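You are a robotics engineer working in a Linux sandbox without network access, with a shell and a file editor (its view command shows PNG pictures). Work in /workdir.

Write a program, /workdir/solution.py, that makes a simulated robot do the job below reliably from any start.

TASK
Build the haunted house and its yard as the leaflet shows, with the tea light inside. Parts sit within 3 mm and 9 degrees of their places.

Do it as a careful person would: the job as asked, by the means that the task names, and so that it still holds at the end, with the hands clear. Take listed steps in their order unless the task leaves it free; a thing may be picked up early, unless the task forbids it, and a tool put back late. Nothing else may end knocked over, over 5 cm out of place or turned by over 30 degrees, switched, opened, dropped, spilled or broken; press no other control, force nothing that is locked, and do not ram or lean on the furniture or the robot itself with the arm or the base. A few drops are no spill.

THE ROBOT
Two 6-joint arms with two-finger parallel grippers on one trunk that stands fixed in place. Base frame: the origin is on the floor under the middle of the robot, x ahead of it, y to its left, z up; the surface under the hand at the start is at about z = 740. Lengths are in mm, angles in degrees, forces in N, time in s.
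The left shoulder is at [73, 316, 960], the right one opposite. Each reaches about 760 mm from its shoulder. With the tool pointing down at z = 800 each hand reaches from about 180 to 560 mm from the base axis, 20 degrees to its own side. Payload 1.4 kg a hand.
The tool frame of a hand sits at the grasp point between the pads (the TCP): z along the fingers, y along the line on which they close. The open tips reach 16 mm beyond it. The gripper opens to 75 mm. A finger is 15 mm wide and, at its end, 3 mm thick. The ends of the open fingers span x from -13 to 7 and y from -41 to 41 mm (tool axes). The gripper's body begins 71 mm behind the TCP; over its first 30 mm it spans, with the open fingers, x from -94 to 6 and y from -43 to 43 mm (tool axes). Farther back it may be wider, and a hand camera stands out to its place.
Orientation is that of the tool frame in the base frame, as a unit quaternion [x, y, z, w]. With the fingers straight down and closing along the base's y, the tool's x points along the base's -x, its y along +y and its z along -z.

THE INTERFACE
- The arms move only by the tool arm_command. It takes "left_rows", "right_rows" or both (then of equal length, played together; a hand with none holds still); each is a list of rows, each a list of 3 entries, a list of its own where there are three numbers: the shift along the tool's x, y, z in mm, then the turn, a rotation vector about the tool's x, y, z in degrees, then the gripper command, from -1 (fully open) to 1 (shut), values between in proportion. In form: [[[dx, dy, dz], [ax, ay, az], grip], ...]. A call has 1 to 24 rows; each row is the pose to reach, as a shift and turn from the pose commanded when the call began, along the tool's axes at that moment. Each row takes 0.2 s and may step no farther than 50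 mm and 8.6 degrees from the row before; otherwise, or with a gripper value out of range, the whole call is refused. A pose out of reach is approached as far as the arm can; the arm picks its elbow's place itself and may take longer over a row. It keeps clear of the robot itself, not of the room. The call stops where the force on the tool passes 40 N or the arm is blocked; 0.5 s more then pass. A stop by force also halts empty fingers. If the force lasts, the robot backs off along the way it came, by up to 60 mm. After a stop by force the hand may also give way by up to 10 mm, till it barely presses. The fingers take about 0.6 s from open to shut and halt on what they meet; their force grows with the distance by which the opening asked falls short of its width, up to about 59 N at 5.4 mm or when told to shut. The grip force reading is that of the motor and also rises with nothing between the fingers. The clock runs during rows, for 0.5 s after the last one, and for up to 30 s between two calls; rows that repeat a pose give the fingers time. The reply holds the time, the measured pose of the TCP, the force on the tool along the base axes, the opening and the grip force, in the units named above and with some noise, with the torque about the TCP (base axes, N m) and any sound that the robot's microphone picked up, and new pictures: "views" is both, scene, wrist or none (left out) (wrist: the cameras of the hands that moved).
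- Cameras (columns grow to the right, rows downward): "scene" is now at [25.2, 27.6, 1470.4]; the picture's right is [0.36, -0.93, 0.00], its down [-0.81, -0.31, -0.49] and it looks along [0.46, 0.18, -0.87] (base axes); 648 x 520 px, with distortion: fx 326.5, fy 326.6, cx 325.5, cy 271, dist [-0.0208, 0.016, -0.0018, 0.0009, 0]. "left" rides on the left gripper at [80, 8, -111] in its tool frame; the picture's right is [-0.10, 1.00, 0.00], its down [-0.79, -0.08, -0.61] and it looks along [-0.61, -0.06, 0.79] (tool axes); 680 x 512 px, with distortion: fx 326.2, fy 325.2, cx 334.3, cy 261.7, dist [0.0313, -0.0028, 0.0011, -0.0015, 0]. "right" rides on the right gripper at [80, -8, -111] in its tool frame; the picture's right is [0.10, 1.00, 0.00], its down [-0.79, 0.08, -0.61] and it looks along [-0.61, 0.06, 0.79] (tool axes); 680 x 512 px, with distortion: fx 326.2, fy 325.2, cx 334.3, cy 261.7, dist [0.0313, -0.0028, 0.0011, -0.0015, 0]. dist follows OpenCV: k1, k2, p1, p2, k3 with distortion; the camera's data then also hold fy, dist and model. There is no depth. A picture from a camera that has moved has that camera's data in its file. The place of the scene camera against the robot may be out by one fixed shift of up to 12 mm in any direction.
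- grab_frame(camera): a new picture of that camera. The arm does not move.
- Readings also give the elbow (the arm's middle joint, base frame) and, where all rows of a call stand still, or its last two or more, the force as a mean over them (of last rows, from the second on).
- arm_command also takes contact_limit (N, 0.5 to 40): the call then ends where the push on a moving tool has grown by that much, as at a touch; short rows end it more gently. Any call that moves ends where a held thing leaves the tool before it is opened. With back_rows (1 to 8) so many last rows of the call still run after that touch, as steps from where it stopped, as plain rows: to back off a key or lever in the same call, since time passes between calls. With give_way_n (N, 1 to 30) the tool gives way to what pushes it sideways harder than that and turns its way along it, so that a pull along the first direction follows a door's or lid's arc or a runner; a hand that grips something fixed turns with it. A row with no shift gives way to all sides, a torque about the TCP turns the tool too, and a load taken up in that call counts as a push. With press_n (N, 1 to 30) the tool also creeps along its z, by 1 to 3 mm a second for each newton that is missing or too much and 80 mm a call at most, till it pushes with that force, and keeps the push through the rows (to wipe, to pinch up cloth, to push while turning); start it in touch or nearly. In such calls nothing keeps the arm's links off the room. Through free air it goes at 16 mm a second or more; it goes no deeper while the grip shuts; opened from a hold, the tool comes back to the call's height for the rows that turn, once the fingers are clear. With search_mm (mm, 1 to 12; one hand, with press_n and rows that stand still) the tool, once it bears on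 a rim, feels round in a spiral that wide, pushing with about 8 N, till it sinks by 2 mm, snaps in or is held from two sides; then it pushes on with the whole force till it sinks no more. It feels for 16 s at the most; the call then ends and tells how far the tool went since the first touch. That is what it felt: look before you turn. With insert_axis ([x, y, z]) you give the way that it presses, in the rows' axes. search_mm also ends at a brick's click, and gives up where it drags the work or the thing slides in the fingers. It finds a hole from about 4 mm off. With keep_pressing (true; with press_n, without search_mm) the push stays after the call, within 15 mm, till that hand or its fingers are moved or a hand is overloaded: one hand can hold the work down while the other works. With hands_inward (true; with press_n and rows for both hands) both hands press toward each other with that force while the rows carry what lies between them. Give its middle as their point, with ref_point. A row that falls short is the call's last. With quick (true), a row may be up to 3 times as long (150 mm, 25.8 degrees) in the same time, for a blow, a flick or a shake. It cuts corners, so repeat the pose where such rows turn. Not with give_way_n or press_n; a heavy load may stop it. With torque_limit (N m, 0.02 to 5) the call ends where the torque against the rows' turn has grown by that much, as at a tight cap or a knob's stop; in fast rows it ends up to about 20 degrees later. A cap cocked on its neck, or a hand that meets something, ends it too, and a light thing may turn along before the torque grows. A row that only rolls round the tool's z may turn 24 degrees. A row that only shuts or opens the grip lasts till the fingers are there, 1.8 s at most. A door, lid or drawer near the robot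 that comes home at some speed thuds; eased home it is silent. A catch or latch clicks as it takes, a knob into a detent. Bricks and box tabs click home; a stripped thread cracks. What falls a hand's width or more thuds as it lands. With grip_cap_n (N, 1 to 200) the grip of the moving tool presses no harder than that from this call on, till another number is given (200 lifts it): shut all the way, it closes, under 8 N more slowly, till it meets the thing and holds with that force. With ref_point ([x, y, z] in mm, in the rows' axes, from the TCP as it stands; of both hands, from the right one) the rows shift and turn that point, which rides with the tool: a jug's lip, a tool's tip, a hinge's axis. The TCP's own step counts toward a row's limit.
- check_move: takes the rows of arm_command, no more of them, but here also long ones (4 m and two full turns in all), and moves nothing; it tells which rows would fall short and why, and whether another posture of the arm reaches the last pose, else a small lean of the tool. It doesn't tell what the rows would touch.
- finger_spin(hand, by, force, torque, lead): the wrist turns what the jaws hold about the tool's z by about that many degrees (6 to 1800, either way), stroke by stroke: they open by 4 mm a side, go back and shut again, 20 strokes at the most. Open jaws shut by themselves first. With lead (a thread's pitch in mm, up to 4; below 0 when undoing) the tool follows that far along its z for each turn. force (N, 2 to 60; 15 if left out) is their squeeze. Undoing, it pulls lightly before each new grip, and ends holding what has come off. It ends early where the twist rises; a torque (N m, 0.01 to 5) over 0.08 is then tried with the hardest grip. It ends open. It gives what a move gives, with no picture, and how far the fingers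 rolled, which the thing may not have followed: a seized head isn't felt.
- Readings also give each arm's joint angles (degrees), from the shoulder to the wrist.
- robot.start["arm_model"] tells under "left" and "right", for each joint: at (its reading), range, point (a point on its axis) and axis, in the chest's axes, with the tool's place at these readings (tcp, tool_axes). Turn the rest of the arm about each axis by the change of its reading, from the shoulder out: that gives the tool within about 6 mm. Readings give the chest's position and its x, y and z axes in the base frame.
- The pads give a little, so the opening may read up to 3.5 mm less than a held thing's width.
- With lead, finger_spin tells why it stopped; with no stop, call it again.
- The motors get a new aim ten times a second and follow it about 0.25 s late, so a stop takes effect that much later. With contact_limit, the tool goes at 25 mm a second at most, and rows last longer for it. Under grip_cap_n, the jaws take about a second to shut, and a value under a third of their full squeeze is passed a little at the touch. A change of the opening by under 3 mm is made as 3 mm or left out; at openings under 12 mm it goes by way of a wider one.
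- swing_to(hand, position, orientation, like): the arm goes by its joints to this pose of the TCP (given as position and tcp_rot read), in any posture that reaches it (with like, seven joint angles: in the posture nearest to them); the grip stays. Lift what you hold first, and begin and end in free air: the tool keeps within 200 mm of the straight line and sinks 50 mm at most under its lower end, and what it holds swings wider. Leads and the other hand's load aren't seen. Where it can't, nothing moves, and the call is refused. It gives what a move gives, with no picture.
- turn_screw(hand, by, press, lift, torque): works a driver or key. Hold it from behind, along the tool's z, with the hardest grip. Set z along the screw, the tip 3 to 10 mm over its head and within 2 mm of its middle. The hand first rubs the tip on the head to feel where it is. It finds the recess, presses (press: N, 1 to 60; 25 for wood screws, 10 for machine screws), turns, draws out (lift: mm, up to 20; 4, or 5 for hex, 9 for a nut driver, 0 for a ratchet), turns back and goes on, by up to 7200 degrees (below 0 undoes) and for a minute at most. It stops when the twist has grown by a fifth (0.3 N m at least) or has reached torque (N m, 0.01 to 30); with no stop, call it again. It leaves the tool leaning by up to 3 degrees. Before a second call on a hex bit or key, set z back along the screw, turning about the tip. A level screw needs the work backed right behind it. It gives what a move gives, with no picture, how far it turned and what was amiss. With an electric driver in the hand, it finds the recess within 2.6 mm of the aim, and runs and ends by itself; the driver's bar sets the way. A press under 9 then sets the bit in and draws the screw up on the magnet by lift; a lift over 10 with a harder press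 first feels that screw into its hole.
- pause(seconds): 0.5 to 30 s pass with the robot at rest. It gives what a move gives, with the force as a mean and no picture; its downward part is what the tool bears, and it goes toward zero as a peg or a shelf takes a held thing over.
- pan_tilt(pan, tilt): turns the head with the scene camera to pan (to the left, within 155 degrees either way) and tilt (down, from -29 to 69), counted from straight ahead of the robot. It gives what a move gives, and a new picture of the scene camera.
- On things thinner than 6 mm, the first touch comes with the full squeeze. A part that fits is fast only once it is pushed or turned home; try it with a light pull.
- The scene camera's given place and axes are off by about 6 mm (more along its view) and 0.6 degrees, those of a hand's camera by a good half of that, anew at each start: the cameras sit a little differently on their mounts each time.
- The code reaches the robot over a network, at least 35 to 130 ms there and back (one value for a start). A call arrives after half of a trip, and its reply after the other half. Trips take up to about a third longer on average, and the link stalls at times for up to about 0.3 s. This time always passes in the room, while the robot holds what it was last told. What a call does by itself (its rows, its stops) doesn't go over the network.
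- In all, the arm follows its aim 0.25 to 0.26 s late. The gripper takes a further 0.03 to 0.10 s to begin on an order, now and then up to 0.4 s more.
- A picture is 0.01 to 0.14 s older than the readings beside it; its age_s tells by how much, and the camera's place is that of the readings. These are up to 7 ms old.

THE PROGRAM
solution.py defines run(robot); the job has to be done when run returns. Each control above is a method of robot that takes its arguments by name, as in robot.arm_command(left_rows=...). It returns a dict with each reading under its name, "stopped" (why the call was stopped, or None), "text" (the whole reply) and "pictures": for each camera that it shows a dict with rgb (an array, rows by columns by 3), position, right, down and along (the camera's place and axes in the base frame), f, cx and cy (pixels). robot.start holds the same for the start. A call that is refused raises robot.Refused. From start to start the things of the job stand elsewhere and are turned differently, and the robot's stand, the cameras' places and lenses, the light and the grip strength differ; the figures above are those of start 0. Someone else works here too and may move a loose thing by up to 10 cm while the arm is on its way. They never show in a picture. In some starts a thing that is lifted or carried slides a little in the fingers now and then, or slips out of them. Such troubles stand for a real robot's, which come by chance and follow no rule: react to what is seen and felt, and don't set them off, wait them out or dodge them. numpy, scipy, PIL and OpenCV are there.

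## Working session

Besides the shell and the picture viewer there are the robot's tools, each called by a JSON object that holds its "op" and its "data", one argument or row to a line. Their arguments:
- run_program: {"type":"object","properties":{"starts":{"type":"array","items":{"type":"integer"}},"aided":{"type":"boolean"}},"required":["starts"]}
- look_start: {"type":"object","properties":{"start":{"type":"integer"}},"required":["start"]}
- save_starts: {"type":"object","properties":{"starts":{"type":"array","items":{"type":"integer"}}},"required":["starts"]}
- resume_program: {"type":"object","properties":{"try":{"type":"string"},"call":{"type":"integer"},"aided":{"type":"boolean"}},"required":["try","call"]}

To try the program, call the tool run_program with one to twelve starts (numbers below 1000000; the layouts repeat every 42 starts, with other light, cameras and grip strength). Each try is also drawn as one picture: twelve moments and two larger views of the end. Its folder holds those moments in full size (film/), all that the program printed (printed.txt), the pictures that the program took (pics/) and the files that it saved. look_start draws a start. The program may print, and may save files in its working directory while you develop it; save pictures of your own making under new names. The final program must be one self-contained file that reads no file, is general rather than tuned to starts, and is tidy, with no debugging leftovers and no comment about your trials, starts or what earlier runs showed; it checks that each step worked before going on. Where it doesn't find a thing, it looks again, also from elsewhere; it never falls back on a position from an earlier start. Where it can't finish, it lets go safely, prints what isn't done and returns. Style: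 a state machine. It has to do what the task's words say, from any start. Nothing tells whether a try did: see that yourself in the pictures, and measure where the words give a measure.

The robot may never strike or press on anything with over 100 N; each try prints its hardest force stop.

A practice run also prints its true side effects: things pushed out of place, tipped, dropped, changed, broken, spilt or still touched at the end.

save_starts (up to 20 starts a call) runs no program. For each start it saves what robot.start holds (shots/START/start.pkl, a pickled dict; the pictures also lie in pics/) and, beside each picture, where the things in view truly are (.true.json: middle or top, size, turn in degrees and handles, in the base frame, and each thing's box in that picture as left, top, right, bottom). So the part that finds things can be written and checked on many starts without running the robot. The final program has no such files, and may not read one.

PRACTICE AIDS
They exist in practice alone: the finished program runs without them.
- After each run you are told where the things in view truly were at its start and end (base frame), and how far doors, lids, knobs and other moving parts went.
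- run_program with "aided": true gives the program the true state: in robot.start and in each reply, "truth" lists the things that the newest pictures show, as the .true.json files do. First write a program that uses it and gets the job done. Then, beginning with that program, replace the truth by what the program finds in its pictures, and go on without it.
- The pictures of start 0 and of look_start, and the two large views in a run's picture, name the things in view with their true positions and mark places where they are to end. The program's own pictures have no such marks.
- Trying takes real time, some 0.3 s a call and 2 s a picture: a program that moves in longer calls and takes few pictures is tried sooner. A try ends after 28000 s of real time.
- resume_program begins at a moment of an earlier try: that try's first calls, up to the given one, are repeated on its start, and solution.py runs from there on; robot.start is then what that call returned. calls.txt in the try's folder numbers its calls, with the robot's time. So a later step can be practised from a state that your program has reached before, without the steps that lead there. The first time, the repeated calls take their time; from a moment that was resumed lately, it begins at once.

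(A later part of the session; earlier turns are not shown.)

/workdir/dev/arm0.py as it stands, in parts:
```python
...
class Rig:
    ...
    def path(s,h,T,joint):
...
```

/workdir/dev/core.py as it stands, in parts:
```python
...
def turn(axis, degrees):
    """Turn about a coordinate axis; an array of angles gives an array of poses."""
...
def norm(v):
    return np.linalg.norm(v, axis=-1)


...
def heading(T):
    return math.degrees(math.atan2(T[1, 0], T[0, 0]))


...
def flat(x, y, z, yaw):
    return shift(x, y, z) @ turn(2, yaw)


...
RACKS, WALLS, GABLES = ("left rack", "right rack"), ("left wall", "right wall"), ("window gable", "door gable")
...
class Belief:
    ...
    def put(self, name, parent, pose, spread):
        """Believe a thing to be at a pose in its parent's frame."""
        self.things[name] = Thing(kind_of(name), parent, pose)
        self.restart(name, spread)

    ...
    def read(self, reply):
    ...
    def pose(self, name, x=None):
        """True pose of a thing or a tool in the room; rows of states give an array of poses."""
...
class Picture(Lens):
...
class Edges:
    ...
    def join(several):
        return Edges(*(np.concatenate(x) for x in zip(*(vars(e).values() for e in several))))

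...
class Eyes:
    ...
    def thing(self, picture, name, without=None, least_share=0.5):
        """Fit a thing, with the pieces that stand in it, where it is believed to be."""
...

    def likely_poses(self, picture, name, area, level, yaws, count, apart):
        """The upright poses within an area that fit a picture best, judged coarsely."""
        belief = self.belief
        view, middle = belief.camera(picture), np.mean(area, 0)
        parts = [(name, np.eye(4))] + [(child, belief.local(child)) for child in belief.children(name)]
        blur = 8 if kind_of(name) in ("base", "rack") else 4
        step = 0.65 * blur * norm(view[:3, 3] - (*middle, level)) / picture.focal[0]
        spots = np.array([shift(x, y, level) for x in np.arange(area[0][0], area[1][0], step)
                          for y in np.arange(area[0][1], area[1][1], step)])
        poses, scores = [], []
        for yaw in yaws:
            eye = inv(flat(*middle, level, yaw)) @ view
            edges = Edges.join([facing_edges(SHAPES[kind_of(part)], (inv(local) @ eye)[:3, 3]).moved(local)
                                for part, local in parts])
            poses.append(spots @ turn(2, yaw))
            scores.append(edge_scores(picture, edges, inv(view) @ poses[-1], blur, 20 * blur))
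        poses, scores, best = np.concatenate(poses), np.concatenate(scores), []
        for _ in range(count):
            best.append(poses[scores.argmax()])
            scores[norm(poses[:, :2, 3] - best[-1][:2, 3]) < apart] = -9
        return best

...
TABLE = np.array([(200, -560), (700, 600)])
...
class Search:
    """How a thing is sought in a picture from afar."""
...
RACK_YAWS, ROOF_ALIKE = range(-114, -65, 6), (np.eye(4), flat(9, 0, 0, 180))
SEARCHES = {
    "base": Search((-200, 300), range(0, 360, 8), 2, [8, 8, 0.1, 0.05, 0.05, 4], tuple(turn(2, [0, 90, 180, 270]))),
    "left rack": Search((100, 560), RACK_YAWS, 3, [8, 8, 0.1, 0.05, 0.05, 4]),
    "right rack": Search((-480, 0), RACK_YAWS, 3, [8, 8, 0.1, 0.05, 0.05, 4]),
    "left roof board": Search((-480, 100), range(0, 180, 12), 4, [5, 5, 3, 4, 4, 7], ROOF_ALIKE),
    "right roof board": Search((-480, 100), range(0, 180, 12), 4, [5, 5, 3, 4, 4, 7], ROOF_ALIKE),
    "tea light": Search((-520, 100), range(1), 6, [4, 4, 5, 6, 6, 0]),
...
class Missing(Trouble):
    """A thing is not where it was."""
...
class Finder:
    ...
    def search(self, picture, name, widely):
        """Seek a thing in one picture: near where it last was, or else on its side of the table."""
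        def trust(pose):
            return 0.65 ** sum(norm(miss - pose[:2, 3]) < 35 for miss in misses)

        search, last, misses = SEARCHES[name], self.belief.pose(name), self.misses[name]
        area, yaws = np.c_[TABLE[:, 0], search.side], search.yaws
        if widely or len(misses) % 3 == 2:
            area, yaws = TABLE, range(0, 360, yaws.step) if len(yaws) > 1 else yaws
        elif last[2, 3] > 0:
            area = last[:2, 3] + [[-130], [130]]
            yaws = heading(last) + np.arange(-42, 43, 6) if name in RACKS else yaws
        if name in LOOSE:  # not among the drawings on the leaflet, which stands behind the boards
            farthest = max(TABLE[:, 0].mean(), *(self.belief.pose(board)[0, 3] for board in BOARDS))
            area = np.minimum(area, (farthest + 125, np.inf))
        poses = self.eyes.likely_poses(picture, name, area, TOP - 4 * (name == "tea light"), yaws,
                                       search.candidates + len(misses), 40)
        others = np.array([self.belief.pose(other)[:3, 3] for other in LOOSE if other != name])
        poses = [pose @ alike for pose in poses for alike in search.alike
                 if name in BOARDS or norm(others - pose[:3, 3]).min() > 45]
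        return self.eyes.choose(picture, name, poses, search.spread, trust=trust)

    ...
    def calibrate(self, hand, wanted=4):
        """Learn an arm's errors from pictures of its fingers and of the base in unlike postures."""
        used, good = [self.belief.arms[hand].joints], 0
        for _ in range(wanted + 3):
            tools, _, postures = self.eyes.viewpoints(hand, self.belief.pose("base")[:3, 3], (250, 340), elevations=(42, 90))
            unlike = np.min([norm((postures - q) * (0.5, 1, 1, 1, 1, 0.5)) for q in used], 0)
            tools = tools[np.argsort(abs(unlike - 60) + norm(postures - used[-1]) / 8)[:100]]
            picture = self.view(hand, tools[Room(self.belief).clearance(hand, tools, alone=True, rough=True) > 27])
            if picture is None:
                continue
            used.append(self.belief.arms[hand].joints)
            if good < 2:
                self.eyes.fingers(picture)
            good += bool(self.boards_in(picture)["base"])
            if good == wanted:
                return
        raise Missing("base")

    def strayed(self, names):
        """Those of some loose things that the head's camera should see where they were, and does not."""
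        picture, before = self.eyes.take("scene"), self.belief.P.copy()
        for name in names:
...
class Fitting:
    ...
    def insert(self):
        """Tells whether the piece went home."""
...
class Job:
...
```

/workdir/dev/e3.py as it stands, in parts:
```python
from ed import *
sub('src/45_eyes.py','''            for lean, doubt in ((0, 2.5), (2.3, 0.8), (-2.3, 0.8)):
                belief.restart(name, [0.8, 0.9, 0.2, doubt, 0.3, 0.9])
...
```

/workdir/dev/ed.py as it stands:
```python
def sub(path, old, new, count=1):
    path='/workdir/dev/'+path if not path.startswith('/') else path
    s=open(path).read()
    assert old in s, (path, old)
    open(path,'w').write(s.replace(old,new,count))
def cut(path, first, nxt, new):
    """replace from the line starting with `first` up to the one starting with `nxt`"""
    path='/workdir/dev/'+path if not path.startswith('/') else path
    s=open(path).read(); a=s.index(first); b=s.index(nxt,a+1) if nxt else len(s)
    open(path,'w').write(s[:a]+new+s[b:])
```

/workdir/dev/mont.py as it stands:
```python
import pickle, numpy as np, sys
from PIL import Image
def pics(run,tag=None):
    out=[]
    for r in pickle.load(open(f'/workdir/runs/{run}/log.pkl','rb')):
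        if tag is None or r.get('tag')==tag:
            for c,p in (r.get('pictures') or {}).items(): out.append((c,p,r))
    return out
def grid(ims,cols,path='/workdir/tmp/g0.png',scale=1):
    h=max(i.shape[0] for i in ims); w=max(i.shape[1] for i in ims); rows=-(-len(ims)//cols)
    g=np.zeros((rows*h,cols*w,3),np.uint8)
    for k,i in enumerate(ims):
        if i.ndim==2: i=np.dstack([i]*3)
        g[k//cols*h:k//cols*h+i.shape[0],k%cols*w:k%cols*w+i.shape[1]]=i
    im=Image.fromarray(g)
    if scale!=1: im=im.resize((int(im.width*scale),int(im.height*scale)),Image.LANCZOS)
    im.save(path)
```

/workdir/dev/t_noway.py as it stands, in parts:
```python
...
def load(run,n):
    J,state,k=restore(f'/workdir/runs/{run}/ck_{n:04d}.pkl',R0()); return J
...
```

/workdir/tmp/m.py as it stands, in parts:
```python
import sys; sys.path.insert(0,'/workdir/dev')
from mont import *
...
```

View /workdir/tmp/g0.png

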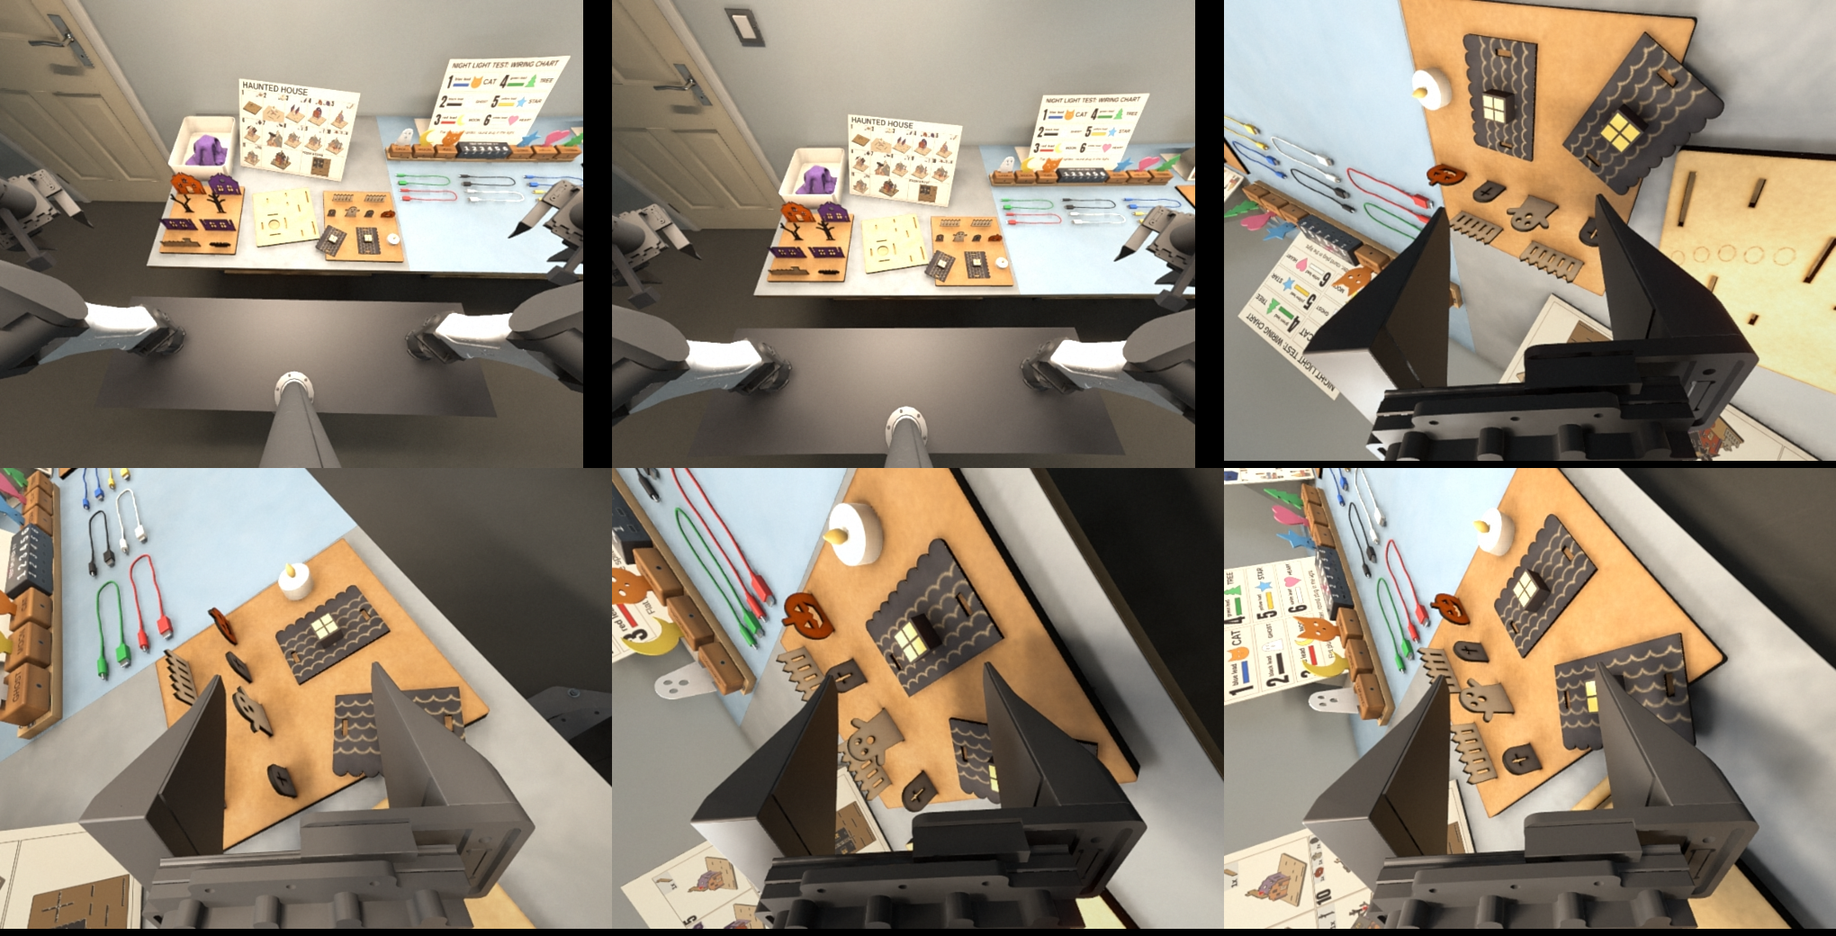

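```bash
cd /workdir; cat > tmp/r1.py <<'E'
import sys, json, pickle, glob, time
sys.path.insert(0,'/workdir/dev')
import numpy as np
from PIL import Image
import core as C
class R:
    start=pickle.load(open('/workdir/shots/809/start.pkl','rb'))
    class Refused(Exception): pass
def pic(n):
    d=json.load(open(n[:-4]+'.json')); d['rgb']=np.array(Image.open(n).convert('RGB')); return C.Picture('scene',d)
job=C.Job(R)
b=job.belief; e=job.eyes
for a in b.arms.values(): pass
b.read(R.start)
for n in sorted(glob.glob('/workdir/runs/052_start809/pics/*_scene.png'))[1:6]:
    p=pic(n); print(n[-14:])
    s=C.SEARCHES['base']
    for area in (np.c_[C.TABLE[:,0],s.side], C.TABLE):
        t=time.time()
        poses=e.likely_poses(p,'base',area,C.TOP,s.yaws,5,40)
        for q in poses:
            out=[]
            for al in s.alike:
                b.put('base',None,q@al,s.spread)
                f=e.thing(p,'base')
                out.append('%.2f/%.0f'%(f.share,f.amount) if f is not None else '-')
            print('  ',q[:2,3].round(),round(C.heading(q)),out)
        print('  t',round(time.time()-t,1))
    b.put('base',None,C.flat(500,45,C.TOP,10),s.spread); f=e.thing(p,'base'); print('  true',f.share,f.amount,f.surprise)
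print(C.TABLE,C.TOP)
E
python tmp/r1.py
```

```text
/003_scene.png
   [ 435. -200.] 88 ['0.42/96', '0.46/108', '0.36/85', '0.38/86']
   [ 402. -166.] -72 ['0.28/67', '0.41/96', '0.26/61', '0.24/56']
   [502.  52.] 8 ['0.65/127', '0.29/58', '0.30/57', '0.29/58']
   [ 435. -133.] 16 ['0.39/90', '0.22/52', '0.23/54', '0.21/49']
   [ 469. -166.] -16 ['0.41/83', '0.25/54', '0.26/53', '0.25/52']
  t 2.1
   [569. 380.] -88 ['0.35/72', '0.32/66', '0.35/73', '0.36/74']
   [ 435. -224.] 88 ['0.43/98', '0.45/106', '0.37/86', '0.45/107']
   [452. 380.] -88 ['0.40/91', '0.41/92', '0.44/101', '0.52/114']
   [552. 329.] -168 ['0.43/88', '0.40/85', '0.32/68', '0.34/73']
   [519. 380.] 16 ['0.26/56', '0.28/62', '0.32/67', '0.25/54']
  t 2.5
  true 0.6479504458047416 127.48623230874271 0.17367345335600137
/004_scene.png
   [ 436. -200.] 88 ['0.42/96', '0.44/103', '0.40/99', '0.37/85']
   [ 402. -166.] -72 ['0.25/61', '0.41/97', '0.25/61', '0.23/54']
   [503.  53.] 8 ['0.65/126', '0.29/57', '0.30/56', '0.28/57']
   [ 436. -133.] 16 ['0.40/93', '0.25/58', '0.37/85', '0.24/55']
   [ 470. -166.] -16 ['0.41/84', '0.45/93', '0.24/48', '0.24/50']
  t 2.1
   [553. 365.] -176 ['0.43/86', '0.34/71', '0.32/68', '0.39/81']
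   [ 436. -223.] 88 ['0.41/94', '0.45/105', '0.37/88', '0.37/84']
   [452. 365.] -88 ['0.41/95', '0.51/114', '0.26/59', '0.51/115']
   [688. 399.] 16 ['0.25/46', '0.24/46', '0.22/39', '0.25/46']
   [503. 365.] 16 ['0.28/60', '0.28/63', '0.34/71', '0.25/56']
  t 2.6
  true 0.6481436535558902 126.5489759938202 0.09121040616955634
/026_scene.png
   [ 436. -200.] 88 ['0.41/93', '0.44/103', '0.39/96', '0.37/86']
   [ 402. -166.] -72 ['0.26/61', '0.40/94', '0.25/59', '0.23/54']
   [503.  53.] 8 ['0.65/127', '0.29/58', '0.30/56', '0.28/57']
   [ 470. -166.] -16 ['0.41/84', '0.45/94', '0.26/52', '0.25/53']
   [ 436. -133.] 16 ['0.39/91', '0.22/52', '0.20/46', '0.23/53']
  t 2.2
   [553. 365.] -176 ['0.42/86', '0.39/83', '0.32/67', '0.33/70']
   [ 436. -223.] 88 ['0.41/94', '0.45/104', '0.38/91', '0.37/83']
   [452. 365.] -88 ['0.42/96', '0.43/96', '0.26/60', '0.51/114']
   [503. 365.] 16 ['0.25/54', '0.29/64', '0.36/75', '0.24/54']
   [688. 399.] 16 ['0.25/45', '0.24/45', '0.22/39', '0.25/48']
  t 2.6
  true 0.6502581574286952 126.95010780868776 0.09368416915078723
/047_scene.png
   [ 436. -200.] 88 ['0.41/93', '0.44/102', '0.40/98', '0.37/86']
   [ 402. -166.] -72 ['0.26/62', '0.41/96', '0.22/52', '0.23/55']
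   [503.  53.] 8 ['0.65/127', '0.28/56', '0.30/56', '0.28/57']
   [ 436. -133.] 16 ['0.40/94', '0.25/59', '0.21/49', '0.23/53']
   [ 470. -166.] -16 ['0.40/83', '0.45/95', '0.26/51', '0.23/48']
  t 2.1
   [553. 365.] -176 ['0.36/74', '0.35/73', '0.31/66', '0.33/70']
   [ 436. -223.] 88 ['0.42/96', '0.45/105', '0.37/88', '0.37/85']
   [452. 365.] -88 ['0.41/95', '0.51/114', '0.44/103', '0.51/114']
   [688. 399.] 16 ['0.24/44', '0.28/52', '0.21/38', '0.24/46']
   [503. 365.] 16 ['0.26/56', '0.28/63', '0.33/69', '0.24/54']
  t 2.6
  true 0.6498825948409062 126.86451603621099 0.09094173191317041
/069_scene.png
   [ 436. -200.] 88 ['0.41/94', '0.44/102', '0.39/97', '0.37/85']
   [ 402. -166.] -72 ['0.25/60', '0.41/96', '0.24/58', '0.25/57']
   [503.  53.] 8 ['0.65/127', '0.29/57', '0.30/56', '0.28/57']
   [ 470. -166.] -16 ['0.41/84', '0.45/95', '0.25/50', '0.23/48']
   [ 436. -133.] 16 ['0.40/92', '0.22/52', '0.36/85', '0.23/53']
  t 2.1
   [553. 365.] -176 ['0.41/83', '0.35/74', '0.32/67', '0.38/78']
   [ 436. -223.] 88 ['0.41/94', '0.45/106', '0.38/93', '0.45/106']
   [452. 365.] -88 ['0.41/95', '0.51/113', '0.28/64', '0.51/114']
   [688. 399.] 16 ['0.25/46', '0.25/46', '0.22/40', '0.24/46']
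   [503. 365.] 16 ['0.26/55', '0.29/64', '0.35/73', '0.24/55']
  t 2.6
  true 0.6482886911104546 126.52769844850039 0.0782847655463112
[[ 200 -560]
 [ 700  600]] 752.0
```

```bash
cd /workdir; ls shots | wc -l; ls shots | tr '\n' ' '; echo; ls runs/*/pics/003_scene.png | wc -l; cat shots/809/pics/000_scene.true.json | cut -c1-500; echo; ls dev dev/src; cat dev/build.sh; python - <<'E'
import json,glob,collections
c=collections.Counter()
for n in glob.glob('/workdir/runs/*/pics/000_scene.json'):
    c[round(json.load(open(n))['f'],-1)]+=1
print(sorted(c.items()))
E
```

```text
45
0 1 10 11 12 13 14 15 16 17 18 19 2 20 21 22 23 24 25 26 27 28 29 3 30 31 32 33 34 35 36 37 38 39 4 40 41 42 43 5 6 7 8 809 9 
75
{"time_s": 0.0, "things": [{"name": "yard base", "centre": [500.0, 45.0, 746.0], "size": [228.0, 220.0, 12.0], "yaw": 10.0, "tilt": 0, "foot_top_z": [740.0, 752.0], "box": [280, 208, 355, 275]}, {"name": "side wall", "centre": [430.0, 403.0, 783.0], "size": [108.0, 4.0, 78.0], "yaw": -90.0, "tilt": 0, "foot_top_z": [744.0, 822.0], "box": [175, 242, 220, 256]}, {"name": "side wall", "centre": [430.0, 267.0, 783.0], "size": [108.0, 4.0, 78.0], "yaw": -90.0, "tilt": 0, "foot_top_z": [744.0, 822.0],

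dev:
__pycache__
arm0.py
basefit.py
basegeo.npy
build.sh
calfit.py
core.py
dr.py
e1.py
e2.py
e3.py
ed.py
exp.py
exp_hook.py
exp_roof.py
exptab.py
f1.py
f2.py
fake.py
fence.py
final_042.py
final_051.py
fing.py
fing2.py
fing3.py
flat.py
flat2.py
flat3.py
flat4.py
flips.py
fric.py
fric2.py
fric3.py
gl.py
h_doubt.py
harness.py
hk.py
hk2.py
hooks.py
hov.py
ia.py
ins.py
jumps.py
kin.py
kinfit.py
laps.py
lay
lay.py
lg
load.py
m1.py
m10.py
m11.py
m12.py
m13.py
m14.py
m2.py
m20.py
m21.py
m22.py
m3.py
m4.py
m5.py
m6.py
m7.py
m8.py
m9.py
mont.py
mount_left.npy
mount_right.npy
o1.py
ortho.py
plan.py
pre.pkl
q4.py
q4b.py
q4c.py
q4d.py
q4e.py
q4f.py
reach.py
reach2.py
reach3.py
replay.py
runs.py
sec.py
shapes.py
show.py
smoke.py
src
src_bak_020
src_bak_021
src_bak_022
src_bak_024
src_bak_025
src_bak_026
src_bak_027
src_bak_030
src_bak_031
src_bak_035
src_bak_036
src_bak_037
src_bak_039
src_bak_042
src_bak_049
src_bak_050
steps.py
stub.py
t_cal.py
t_drift.py
t_elb.py
t_force.py
t_gab.py
t_gh.py
t_grid.py
t_grid2.py
t_jl.py
t_jl2.py
t_lag.py
t_noway.py
t_noway2.py
t_off.py
t_pinch.py
t_post.py
t_rows.py
t_scene.py
t_shut.py
t_shut2.py
t_shut3.py
t_sight.py
t_sight2.py
t_sightstat.py
t_slip.py
t_stretch.py
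t_surv.py
t_sw.py
t_true.py
t_way.py
t_way2.py
t_wrist.py
t_zero.py
vis0.py
why.py

dev/src:
10_geometry.py
20_models.py
25_bodies.py
28_kit.py
30_belief.py
35_room.py
40_vision.py
45_eyes.py
50_moving.py
60_planning.py
65_finding.py
70_skills.py
80_job.py
#!/bin/bash
# concatenates the sources into core.py
cd /workdir/dev
python - <<'PY'
import glob,re
parts=[open(f).read().strip('\n') for f in sorted(glob.glob('src/*.py'))]
open('core.py','w').write('\n\n\n'.join(parts)+'\n')
PY
[(250.0, 6), (260.0, 19), (270.0, 14), (280.0, 16), (290.0, 11), (300.0, 13), (310.0, 18), (320.0, 9), (330.0, 13), (340.0, 14), (350.0, 14)]
```

```bash
cd /workdir; sed -n 1660,1680p solution.py; sed -n 340,388p solution.py; sed -n 1822,1832p solution.py; grep -n "BOARDS *=\|RACKS *=\|LOOSE *=\|BOARDS,\|RACKS," solution.py | head
```

```text
def footprint(name, pose):
    box = SHAPES[kind_of(name)][0].box
    return apply(pose, block(box[:, 0], box[:, 1], (0,)))[[0, 2, 3, 1], :2]


def apart(a, b):
    """The widest gap between two convex outlines along one of their sides' normals; negative if they overlap."""
    normals = unit(np.vstack([np.roll(outline, 1, 0) - outline for outline in (a, b)])) @ [[0, 1], [-1, 0]]
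    a, b = a @ normals.T, b @ normals.T
    return np.maximum(a.min(0) - b.max(0), b.min(0) - a.max(0)).max()


@dataclass
class Slide:
    """A board is drawn over the table to a new pose."""
    cost: float
    board: str
    goal: np.ndarray

    "tall tree": plate(mirrored(slit(0, 0, 30.5)[3:] + [
        (16.5, 0), (9.5, 16), (9.5, 68), (20, 79.5), (30, 81), (32, 84.5), (29.5, 87.5), (19, 85.5), (8.6, 76),
        (6.4, 91), (19.3, 106.5), (18, 110.5), (14.7, 110.3), (5.6, 100), (3.6, 122)]), "dark"),
    "fence": plate(mirrored(tab(27.2) + [(36.5, TAB)] + [
        p for x in (32, 19.2, 6.4) for p in ((x + 4.5, 39), (x + 4.5, 40.7), (x, 46.7), (x - 4.5, 40.7), (x - 4.5, 39))])),
    "ghost": plate(mirrored(tab(12) + [(18.5, TAB), (16.2, 35), (25, 42), (26, 45.5), (23, 48.5), (14.7, 45.3)]
                            + arc(0, 51.5, 14.5, 14.5, 0, 90, 6))),
    "pumpkin": plate(mirrored(tab(15.7) + arc(7, 25, 18, 19, -55, 90, 9) + [(3.3, 43.6), (3.3, 52)])),
    "gravestone": plate(mirrored(tab(7.5) + [(13.5, TAB)] + arc(0, 34.2, 13.5, 13.5, 0, 90, 6))),
}

HOUSE = (-35.0, 42.0)
BASE_SLOTS = [(-35, 84, 30.6, SLOT), (-35, 0, 46.6, SLOT), (-77, 42, SLOT, 38.6), (7, 42, SLOT, 38.6),
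              (74, 55, 20.6, SLOT), (48, -18, 15.6, SLOT), (92, -18, 15.6, SLOT), (22, -58, 32, SLOT),
              (70, -96, 55, SLOT), (-70, -96, 55, SLOT), (-85, -52, 24.6, SLOT)]
SHAPES["base"] = [Prism(oblong(0, 0, 228, 220), -BOARD, 0, "light",
                        [oblong(*s) for s in BASE_SLOTS] + [circle(*HOUSE, 20.3)], step=6)]


ROOF_SLOPE, DORMER = 41.63, 16.0
SHAPES["roof board"] = [  # x down the slope from the slots' middle, z up from the underside
    Prism([(-32.1, -52)] + [p for y in np.arange(-45.5, 46, 13) for p in arc(36.9, y, 6.5, 6.5, -90, 60, 6)]
          + [(36.9, 52), (-32.1, 52)], 0, THICK, "dark", [oblong(0, y, 15.6, SLOT) for y in (-42, 42)]),
    Prism(oblong(1, 0, 26, 24), THICK, THICK + DORMER, "hidden"),
    Prism(oblong(1, 0, 23, 21), THICK + DORMER, THICK + DORMER + 0.1, "lit")]
SHAPES["tea light"] = [Prism(circle(0, 0, 19, 32), 0, 18, "lit", burnt=False),
                       Prism(circle(0, 0, 4.5, 10), 18, 37, "hidden")]
SHAPES["rack"] = [Prism(oblong(0, 0, 260, 290), -BOARD, 0, step=6)]


@lru_cache(maxsize=None)
def kind_of(name):
    return next(kind for kind in SHAPES if kind in name)


def skin_of(kind):
    """Points on a piece's edges."""
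    return np.concatenate([apply(prism.frame, np.c_[rim, np.full(len(rim), level)])
                           for prism in SHAPES[kind] for level in (prism.low, prism.high)
                           for rim in (prism.outline, prism.points[~prism.in_hole][::2])])


SKINS = {kind: skin_of(kind) for kind in SHAPES}


# --------------------------------------------------------------------------
# The room that the robot takes up
# --------------------------------------------------------------------------


# --------------------------------------------------------------------------
# Finding the things
# --------------------------------------------------------------------------

TABLE = np.array([(200, -560), (700, 600)])
NOWHERE = shift(z=-500)
IN_SLOT = [0.5, 0.2, 0.2, 0.5, 0.2, 0.2]
LOOSE_IN_PLACE = np.array([1.5, 1.5, 2.5, 3, 2.5, 2])
BOARD_MOVES, LOOSE_MOVES = [8, 8, 0, 0, 0, 4], [6, 6, 2, 3, 3, 7]

484:RACKS, WALLS, GABLES = ("left rack", "right rack"), ("left wall", "right wall"), ("window gable", "door gable")
485:BOARDS, LYING = ("base",) + RACKS, Spot(None, np.eye(4), "flat", 0)
```

{"op": "save_starts", "data": {
  "starts": [2016,2017,2018,2019,2020,2021,2022,2023,2024,2025,2026,2027,2028,2029,2030,2031,2032,2033,2034,2035]
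}}

```text
shots/2016: start.pkl, pics/000_scene.true.json, pics/000_right.true.json, pics/000_left.true.json
shots/2017: start.pkl, pics/000_scene.true.json, pics/000_right.true.json, pics/000_left.true.json
shots/2018: start.pkl, pics/000_scene.true.json, pics/000_right.true.json, pics/000_left.true.json
shots/2019: start.pkl, pics/000_scene.true.json, pics/000_right.true.json, pics/000_left.true.json
shots/2020: start.pkl, pics/000_scene.true.json, pics/000_right.true.json, pics/000_left.true.json
shots/2021: start.pkl, pics/000_scene.true.json, pics/000_right.true.json, pics/000_left.true.json
shots/2022: start.pkl, pics/000_scene.true.json, pics/000_right.true.json, pics/000_left.true.json
shots/2023: start.pkl, pics/000_scene.true.json, pics/000_right.true.json, pics/000_left.true.json
shots/2024: start.pkl, pics/000_scene.true.json, pics/000_right.true.json, pics/000_left.true.json
shots/2025: start.pkl, pics/000_scene.true.json, pics/000_right.true.json, pics/000_left.true.json
shots/2026: start.pkl, pics/000_scene.true.json, pics/000_right.true.json, pics/000_left.true.json
shots/2027: start.pkl, pics/000_scene.true.json, pics/000_right.true.json, pics/000_left.true.json
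shots/2028: start.pkl, pics/000_scene.true.json, pics/000_right.true.json, pics/000_left.true.json
shots/2029: start.pkl, pics/000_scene.true.json, pics/000_right.true.json, pics/000_left.true.json
shots/2030: start.pkl, pics/000_scene.true.json, pics/000_right.true.json, pics/000_left.true.json
shots/2031: start.pkl, pics/000_scene.true.json, pics/000_right.true.json, pics/000_left.true.json
shots/2032: start.pkl, pics/000_scene.true.json, pics/000_right.true.json, pics/000_left.true.json
shots/2033: start.pkl, pics/000_scene.true.json, pics/000_right.true.json, pics/000_left.true.json
shots/2034: start.pkl, pics/000_scene.true.json, pics/000_right.true.json, pics/000_left.true.json
shots/2035: start.pkl, pics/000_scene.true.json, pics/000_right.true.json, pics/000_left.true.json
```

```bash
cd /workdir/dev; cp -r src src_bak_052; cat > /workdir/tmp/e.py <<'E'
from ed import sub
sub('src/45_eyes.py','''    def likely_poses(self, picture, name, area, level, yaws, count, apart):
        """The upright poses within an area that fit a picture best, judged coarsely."""''','''    def likely_poses(self, picture, name, area, level, yaws, count, apart, taken=()):
        """The upright poses within an area that fit a picture best, judged coarsely; none is on a board that is `taken`."""''')
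sub('src/45_eyes.py','''        poses, scores, best = np.concatenate(poses), np.concatenate(scores), []
''','''        poses, scores, best = np.concatenate(poses), np.concatenate(scores), []
        for board in taken:
            scores[norm(poses[:, :3, 3] - belief.pose(board)[:3, 3]) < 170] -= 1
''')
sub('src/65_finding.py','''    "base": Search((-200, 300), range(0, 360, 8), 2, [8, 8, 0.1, 0.05, 0.05, 4], tuple(turn(2, [0, 90, 180, 270]))),
    "left rack": Search((100, 560), RACK_YAWS, 3, [8, 8, 0.1, 0.05, 0.05, 4]),
    "right rack": Search((-480, 0), RACK_YAWS, 3, [8, 8, 0.1, 0.05, 0.05, 4]),
''','''    "left rack": Search((100, 560), RACK_YAWS, 3, [8, 8, 0.1, 0.05, 0.05, 4]),
    "right rack": Search((-480, 0), RACK_YAWS, 3, [8, 8, 0.1, 0.05, 0.05, 4]),
    "base": Search((-200, 300), range(0, 360, 8), 4, [8, 8, 0.1, 0.05, 0.05, 4], tuple(turn(2, [0, 90, 180, 270]))),
''')
sub('src/65_finding.py','''                                       search.candidates + len(misses), 40)
''','''                                       search.candidates + len(misses), 40, RACKS if name == "base" else ())
''')
sub('src/65_finding.py','''            if good == wanted:
                return
        raise Missing("base")
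''','''            if good == wanted:
                self.misses["base"].clear()
                return
        if good < 2:
            self.misses["base"].append(self.belief.pose("base")[:2, 3])
        raise Missing("base")
''')
E
PYTHONPATH=. python /workdir/tmp/e.py && ./build.sh && diff final_051.py core.py; grep -n "SEARCHES" core.py
```

```text
1233,1234c1233,1234
<     def likely_poses(self, picture, name, area, level, yaws, count, apart):
<         """The upright poses within an area that fit a picture best, judged coarsely."""
---
>     def likely_poses(self, picture, name, area, level, yaws, count, apart, taken=()):
>         """The upright poses within an area that fit a picture best, judged coarsely; none is on a board that is `taken`."""
1249a1250,1251
>         for board in taken:
>             scores[norm(poses[:, :3, 3] - belief.pose(board)[:3, 3]) < 170] -= 1
1846d1847
<     "base": Search((-200, 300), range(0, 360, 8), 2, [8, 8, 0.1, 0.05, 0.05, 4], tuple(turn(2, [0, 90, 180, 270]))),
1848a1850
>     "base": Search((-200, 300), range(0, 360, 8), 4, [8, 8, 0.1, 0.05, 0.05, 4], tuple(turn(2, [0, 90, 180, 270]))),
1890c1892
<                                        search.candidates + len(misses), 40)
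---
>                                        search.candidates + len(misses), 40, RACKS if name == "base" else ())
1959a1962
>                 self.misses["base"].clear()
1960a1964,1965
>         if good < 2:
>             self.misses["base"].append(self.belief.pose("base")[:2, 3])
1847:SEARCHES = {
1868:        for name in SEARCHES:
1874:        self.misses = {name: [] for name in SEARCHES}  # where close looks have lately failed to show a thing
1881:        search, last, misses = SEARCHES[name], self.belief.pose(name), self.misses[name]
1923:        corners = {name: footprint(name, self.belief.pose(name)) for name in SEARCHES if self.belief.pose(name)[2, 3] > 0}
1988:        search, last = SEARCHES[name], self.belief.pose(name)
2535:        self.missing, self.unexamined, self.uncalibrated = list(SEARCHES), set(LOOSE), list(SIDE)
2724:            self.missing = [name for name in SEARCHES if name == self.trouble.name or name in self.missing]
```

```bash
cd /workdir; cat > dev/t_boards.py <<'E'
import os; os.environ['OMP_NUM_THREADS']=os.environ['OPENBLAS_NUM_THREADS']='1'
import sys, json, pickle, glob, time, importlib
sys.path.insert(0,'/workdir/dev')
import numpy as np, cv2
cv2.setNumThreads(1)
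C=importlib.import_module(sys.argv[1])
for s in sys.argv[2:]:
    class R:
        start=pickle.load(open(f'/workdir/shots/{s}/start.pkl','rb'))
        class Refused(Exception): pass
    tr=json.load(open(f'/workdir/shots/{s}/pics/000_scene.true.json'))['things']
    job=C.Job(R); b=job.belief; b.read(R.start)
    p=C.Picture('scene',R.start['pictures']['scene'])
    t=time.time(); out=[]
    fits={n:job.finder.search(p,n,False) for n in C.SEARCHES if n in C.BOARDS}
    for n,part,true in (('base','base','yard base'),('left rack','door gable','door gable'),('right rack','ghost','ghost cutout')):
        T=[x for x in tr if x['name']==true]; f=fits[n]
        if not f: out.append(n[0]+' NONE'); continue
        if not T: out.append(n[0]+' ? %.2f'%f.share); continue
        P=b.pose(part); d=np.linalg.norm(P[:2,3]-T[0]['centre'][:2]); a=(C.heading(P)-T[0]['yaw']+90)%180-90
        out.append('%s %.2f d%.0f a%.0f%s'%(n[0],f.share,d,a,' BAD' if d>30 or abs(a)>8 else ''))
    print(s,'f%d'%p.focal[0],' | '.join(out),'t%.1f'%(time.time()-t),flush=True)
E
S="809 $(seq 2016 2035)"; (python dev/t_boards.py final_051 $S > tmp/b_old.txt 2>&1 &  python dev/t_boards.py core $S > tmp/b_new.txt 2>&1; wait); paste tmp/b_old.txt tmp/b_new.txt
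```

```text
809 f258 b NONE | l 0.77 d11 a-0 | r 0.77 d11 a-0 t2.1	809 f258 b 0.65 d6 a-0 | l 0.77 d6 a0 | r 0.79 d8 a-0 t2.5
2016 f324 b 0.90 d16 a0 | l 0.88 d17 a-1 | r 0.84 d14 a0 t2.7	2016 f324 b 0.97 d9 a0 | l 0.86 d8 a-1 | r 0.84 d8 a0 t3.3
2017 f340 b 0.97 d15 a0 | l 0.82 d13 a0 | r 0.77 d16 a-0 t2.9	2017 f340 b 0.97 d10 a0 | l 0.82 d9 a0 | r 0.79 d10 a-0 t3.1
2018 f284 b 0.88 d8 a0 | l 0.83 d7 a0 | r 0.82 d10 a0 t2.4	2018 f284 b 0.87 d5 a-0 | l 0.84 d5 a0 | r 0.86 d4 a0 t2.6
2019 f294 b 0.92 d2 a-0 | l 0.85 d3 a-1 | r 0.88 d2 a-0 t2.4	2019 f294 b 0.93 d4 a-0 | l 0.85 d5 a-1 | r 0.88 d4 a-0 t2.8
2020 f341 b 0.99 d13 a0 | l 0.87 d13 a-0 | r 0.80 d11 a0 t3.0	2020 f341 b 0.98 d13 a0 | l 0.88 d13 a-0 | r 0.82 d11 a0 t3.4
2021 f255 b 0.88 d11 a-0 | l 0.86 d13 a-0 | r 0.91 d11 a-0 t2.1	2021 f255 b 0.88 d10 a-0 | l 0.85 d10 a-1 | r 0.89 d11 a-0 t2.4
2022 f303 b 0.93 d6 a-0 | l 0.88 d4 a-0 | r 0.81 d9 a-0 t2.6	2022 f303 b 0.92 d3 a-0 | l 0.89 d6 a-0 | r 0.81 d1 a-1 t3.1
2023 f333 b 0.93 d4 a0 | l 0.86 d4 a0 | r 0.81 d6 a0 t3.0	2023 f333 b 0.92 d4 a0 | l 0.87 d4 a0 | r 0.80 d5 a1 t3.1
2024 f254 b 0.85 d7 a0 | l 0.85 d7 a-0 | r 0.77 d6 a0 t2.0	2024 f254 b 0.85 d5 a0 | l 0.85 d6 a-0 | r 0.77 d5 a0 t2.4
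2025 f259 b 0.88 d6 a0 | l 0.84 d2 a0 | r 0.80 d10 a1 t2.1	2025 f259 b 0.87 d5 a0 | l 0.84 d9 a0 | r 0.80 d3 a1 t2.2
2026 f316 b 0.94 d15 a0 | l 0.82 d15 a1 | r 0.79 d15 a1 t2.6	2026 f316 b 0.94 d14 a1 | l 0.81 d13 a1 | r 0.78 d14 a1 t3.0
2027 f322 b 0.82 d8 a-1 | l 0.83 d7 a-0 | r 0.84 d8 a-0 t2.8	2027 f322 b 0.82 d8 a-1 | l 0.84 d8 a-0 | r 0.84 d9 a-1 t3.3
2028 f310 b 0.89 d17 a-0 | l 0.87 d17 a-0 | r 0.88 d16 a0 t2.8	2028 f310 b 0.91 d17 a-0 | l 0.86 d17 a-0 | r 0.84 d16 a0 t3.1
2029 f353 b 0.97 d19 a-0 | l 0.89 d19 a0 | r 0.96 d18 a-1 t3.4	2029 f353 b 0.96 d10 a-0 | l 0.89 d9 a0 | r 0.92 d9 a-0 t3.8
2030 f264 b 0.93 d11 a-0 | l 0.82 d13 a-1 | r 0.76 d12 a0 t2.1	2030 f264 b 0.93 d9 a-1 | l 0.82 d12 a-1 | r 0.75 d7 a-0 t2.5
2031 f340 b 0.93 d14 a0 | l 0.87 d15 a0 | r 0.86 d12 a0 t3.0	2031 f340 b 0.93 d14 a0 | l 0.88 d15 a0 | r 0.87 d13 a0 t3.7
2032 f258 b 0.91 d17 a0 | l 0.77 d18 a-0 | r 0.78 d16 a1 t2.0	2032 f258 b 0.89 d15 a1 | l 0.78 d14 a-0 | r 0.78 d14 a1 t2.3
2033 f330 b 0.99 d11 a0 | l 0.86 d10 a0 | r 0.89 d8 a0 t2.8	2033 f330 b 0.98 d13 a0 | l 0.86 d12 a0 | r 0.91 d10 a1 t3.0
2034 f266 b 0.84 d9 a-1 | l 0.83 d12 a-1 | r 0.85 d7 a-1 t2.1	2034 f266 b 0.85 d8 a-1 | l 0.83 d11 a-1 | r 0.89 d6 a-1 t2.4
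2035 f318 b 0.90 d17 a0 | l 0.83 d18 a-0 | r 0.87 d15 a0 t2.5	2035 f318 b 0.93 d13 a0 | l 0.84 d13 a-0 | r 0.86 d12 a0 t3.1
```

{"op": "save_starts", "data": {
  "starts": [2036,2037,2038,2039,2040,2041,2042,2043,2044,2045,2046,2047,2048,2049,2050,2051,2052,2053,2054,2055]
}}

```text
shots/2036: start.pkl, pics/000_scene.true.json, pics/000_right.true.json, pics/000_left.true.json
shots/2037: start.pkl, pics/000_scene.true.json, pics/000_right.true.json, pics/000_left.true.json
shots/2038: start.pkl, pics/000_scene.true.json, pics/000_right.true.json, pics/000_left.true.json
shots/2039: start.pkl, pics/000_scene.true.json, pics/000_right.true.json, pics/000_left.true.json
shots/2040: start.pkl, pics/000_scene.true.json, pics/000_right.true.json, pics/000_left.true.json
shots/2041: start.pkl, pics/000_scene.true.json, pics/000_right.true.json, pics/000_left.true.json
shots/2042: start.pkl, pics/000_scene.true.json, pics/000_right.true.json, pics/000_left.true.json
shots/2043: start.pkl, pics/000_scene.true.json, pics/000_right.true.json, pics/000_left.true.json
shots/2044: start.pkl, pics/000_scene.true.json, pics/000_right.true.json, pics/000_left.true.json
shots/2045: start.pkl, pics/000_scene.true.json, pics/000_right.true.json, pics/000_left.true.json
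shots/2046: start.pkl, pics/000_scene.true.json, pics/000_right.true.json, pics/000_left.true.json
shots/2047: start.pkl, pics/000_scene.true.json, pics/000_right.true.json, pics/000_left.true.json
shots/2048: start.pkl, pics/000_scene.true.json, pics/000_right.true.json, pics/000_left.true.json
shots/2049: start.pkl, pics/000_scene.true.json, pics/000_right.true.json, pics/000_left.true.json
shots/2050: start.pkl, pics/000_scene.true.json, pics/000_right.true.json, pics/000_left.true.json
shots/2051: start.pkl, pics/000_scene.true.json, pics/000_right.true.json, pics/000_left.true.json
shots/2052: start.pkl, pics/000_scene.true.json, pics/000_right.true.json, pics/000_left.true.json
shots/2053: start.pkl, pics/000_scene.true.json, pics/000_right.true.json, pics/000_left.true.json
shots/2054: start.pkl, pics/000_scene.true.json, pics/000_right.true.json, pics/000_left.true.json
shots/2055: start.pkl, pics/000_scene.true.json, pics/000_right.true.json, pics/000_left.true.json
```

{"op": "save_starts", "data": {
  "starts": [2069,2111,2153,2195,2237,2279,2321,2363,2056,2057]
}}

```text
shots/2069: start.pkl, pics/000_scene.true.json, pics/000_right.true.json, pics/000_left.true.json
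shots/2111: start.pkl, pics/000_scene.true.json, pics/000_right.true.json, pics/000_left.true.json
shots/2153: start.pkl, pics/000_scene.true.json, pics/000_right.true.json, pics/000_left.true.json
shots/2195: start.pkl, pics/000_scene.true.json, pics/000_right.true.json, pics/000_left.true.json
shots/2237: start.pkl, pics/000_scene.true.json, pics/000_right.true.json, pics/000_left.true.json
shots/2279: start.pkl, pics/000_scene.true.json, pics/000_right.true.json, pics/000_left.true.json
shots/2321: start.pkl, pics/000_scene.true.json, pics/000_right.true.json, pics/000_left.true.json
shots/2363: start.pkl, pics/000_scene.true.json, pics/000_right.true.json, pics/000_left.true.json
shots/2056: start.pkl, pics/000_scene.true.json, pics/000_right.true.json, pics/000_left.true.json
shots/2057: start.pkl, pics/000_scene.true.json, pics/000_right.true.json, pics/000_left.true.json
```

```bash
cd /workdir; (python dev/t_boards.py core $(seq 2036 2050) > tmp/b1.txt 2>&1 &  python dev/t_boards.py core $(seq 2051 2057) 2069 2111 2153 2195 2237 2279 2321 2363 > tmp/b2.txt 2>&1; wait); cat tmp/b1.txt tmp/b2.txt
cat > dev/ends.py <<'E'
import sys, glob, os; sys.path.insert(0,'/workdir/dev')
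from mont import *
ims=[]
for d in sorted(glob.glob(f'/workdir/runs/{sys.argv[1]}_start*'))[int(sys.argv[2]):int(sys.argv[3])]:
    ps=sorted(glob.glob(d+'/pics/*_left.png')+glob.glob(d+'/pics/*_right.png'),key=lambda n:int(os.path.basename(n).split('_')[0]))
    for n in ps[-2:]:
        im=Image.open(n).convert('RGB').crop((90,0,590,380))
        from PIL import ImageDraw
        ImageDraw.Draw(im).text((4,4),d[-3:]+' '+os.path.basename(n),fill=(255,255,0))
        ims.append(np.array(im))
grid(ims,4)
E
python dev/ends.py 052 0 6
```

```text
2036 f265 b 0.74 d13 a0 | l 0.79 d14 a0 | r 0.79 d13 a0 t2.4
2037 f272 b 0.85 d28 a0 | l 0.78 d27 a-1 | r 0.84 d26 a-0 t2.6
2038 f258 b 0.93 d17 a0 | l 0.82 d17 a0 | r 0.82 d17 a-0 t2.2
2039 f341 b 0.95 d13 a0 | l 0.83 d14 a-0 | r 0.81 d13 a0 t3.3
2040 f346 b 0.85 d14 a-0 | l 0.85 d14 a0 | r 0.90 d13 a0 t3.4
2041 f340 b 0.98 d5 a0 | l 0.89 d3 a0 | r 0.86 d5 a0 t3.2
2042 f264 b 0.93 d12 a0 | l 0.84 d12 a-0 | r 0.81 d13 a0 t2.2
2043 f318 b 0.95 d17 a-0 | l 0.85 d18 a0 | r 0.83 d16 a0 t3.1
2044 f253 b 0.95 d29 a-0 | l 0.79 d29 a0 | r 0.79 d27 a-0 t2.3
2045 f263 b 0.83 d16 a1 | l 0.77 d20 a0 | r 0.82 d12 a0 t2.5
2046 f332 b 0.91 d6 a-0 | l 0.83 d6 a0 | r 0.84 d4 a-0 t3.4
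2047 f320 b 0.81 d1 a-1 | l 0.84 d3 a0 | r 0.85 d0 a-0 t2.9
2048 f329 b 0.97 d6 a-0 | l 0.88 d6 a-0 | r 0.84 d6 a-0 t3.3
2049 f320 b 0.95 d6 a0 | l 0.83 d6 a0 | r 0.82 d5 a-0 t3.1
2050 f295 b 0.88 d9 a0 | l 0.84 d9 a-0 | r 0.82 d8 a0 t2.9
2051 f330 b 0.94 d18 a0 | l 0.84 d19 a0 | r 0.86 d18 a1 t3.6
2052 f331 b 0.88 d7 a0 | l 0.88 d6 a0 | r 0.71 d5 a-0 t3.3
2053 f264 b 0.90 d19 a1 | l 0.75 d18 a-0 | r 0.78 d19 a0 t2.4
2054 f328 b 0.93 d12 a0 | l 0.89 d15 a0 | r 0.92 d12 a-0 t3.0
2055 f319 b 0.95 d6 a-0 | l 0.86 d5 a0 | r 0.82 d7 a0 t3.2
2056 f335 b 0.93 d9 a-0 | l 0.83 d12 a0 | r 0.84 d7 a1 t3.4
2057 f259 b 0.87 d4 a-0 | l 0.85 d1 a-1 | r 0.74 d6 a-0 t2.3
2069 f353 b 0.82 d2 a-1 | l 0.87 d0 a-0 | r 0.90 d4 a-1 t3.5
2111 f299 b 0.78 d7 a-1 | l 0.81 d4 a-0 | r 0.84 d9 a-1 t2.9
2153 f284 b 0.91 d14 a-0 | l 0.84 d16 a0 | r 0.84 d15 a0 t2.7
2195 f259 b 0.76 d6 a-0 | l 0.78 d6 a0 | r 0.82 d8 a-0 t2.5
2237 f353 b 0.95 d7 a-0 | l 0.89 d10 a0 | r 0.89 d6 a0 t3.5
2279 f260 b 0.92 d12 a-0 | l 0.83 d14 a0 | r 0.85 d13 a-0 t2.4
2321 f278 b 0.94 d13 a-1 | l 0.80 d12 a-0 | r 0.88 d12 a-1 t2.6
2363 f345 b 0.92 d4 a-0 | l 0.87 d6 a0 | r 0.88 d4 a-0 t3.4
```

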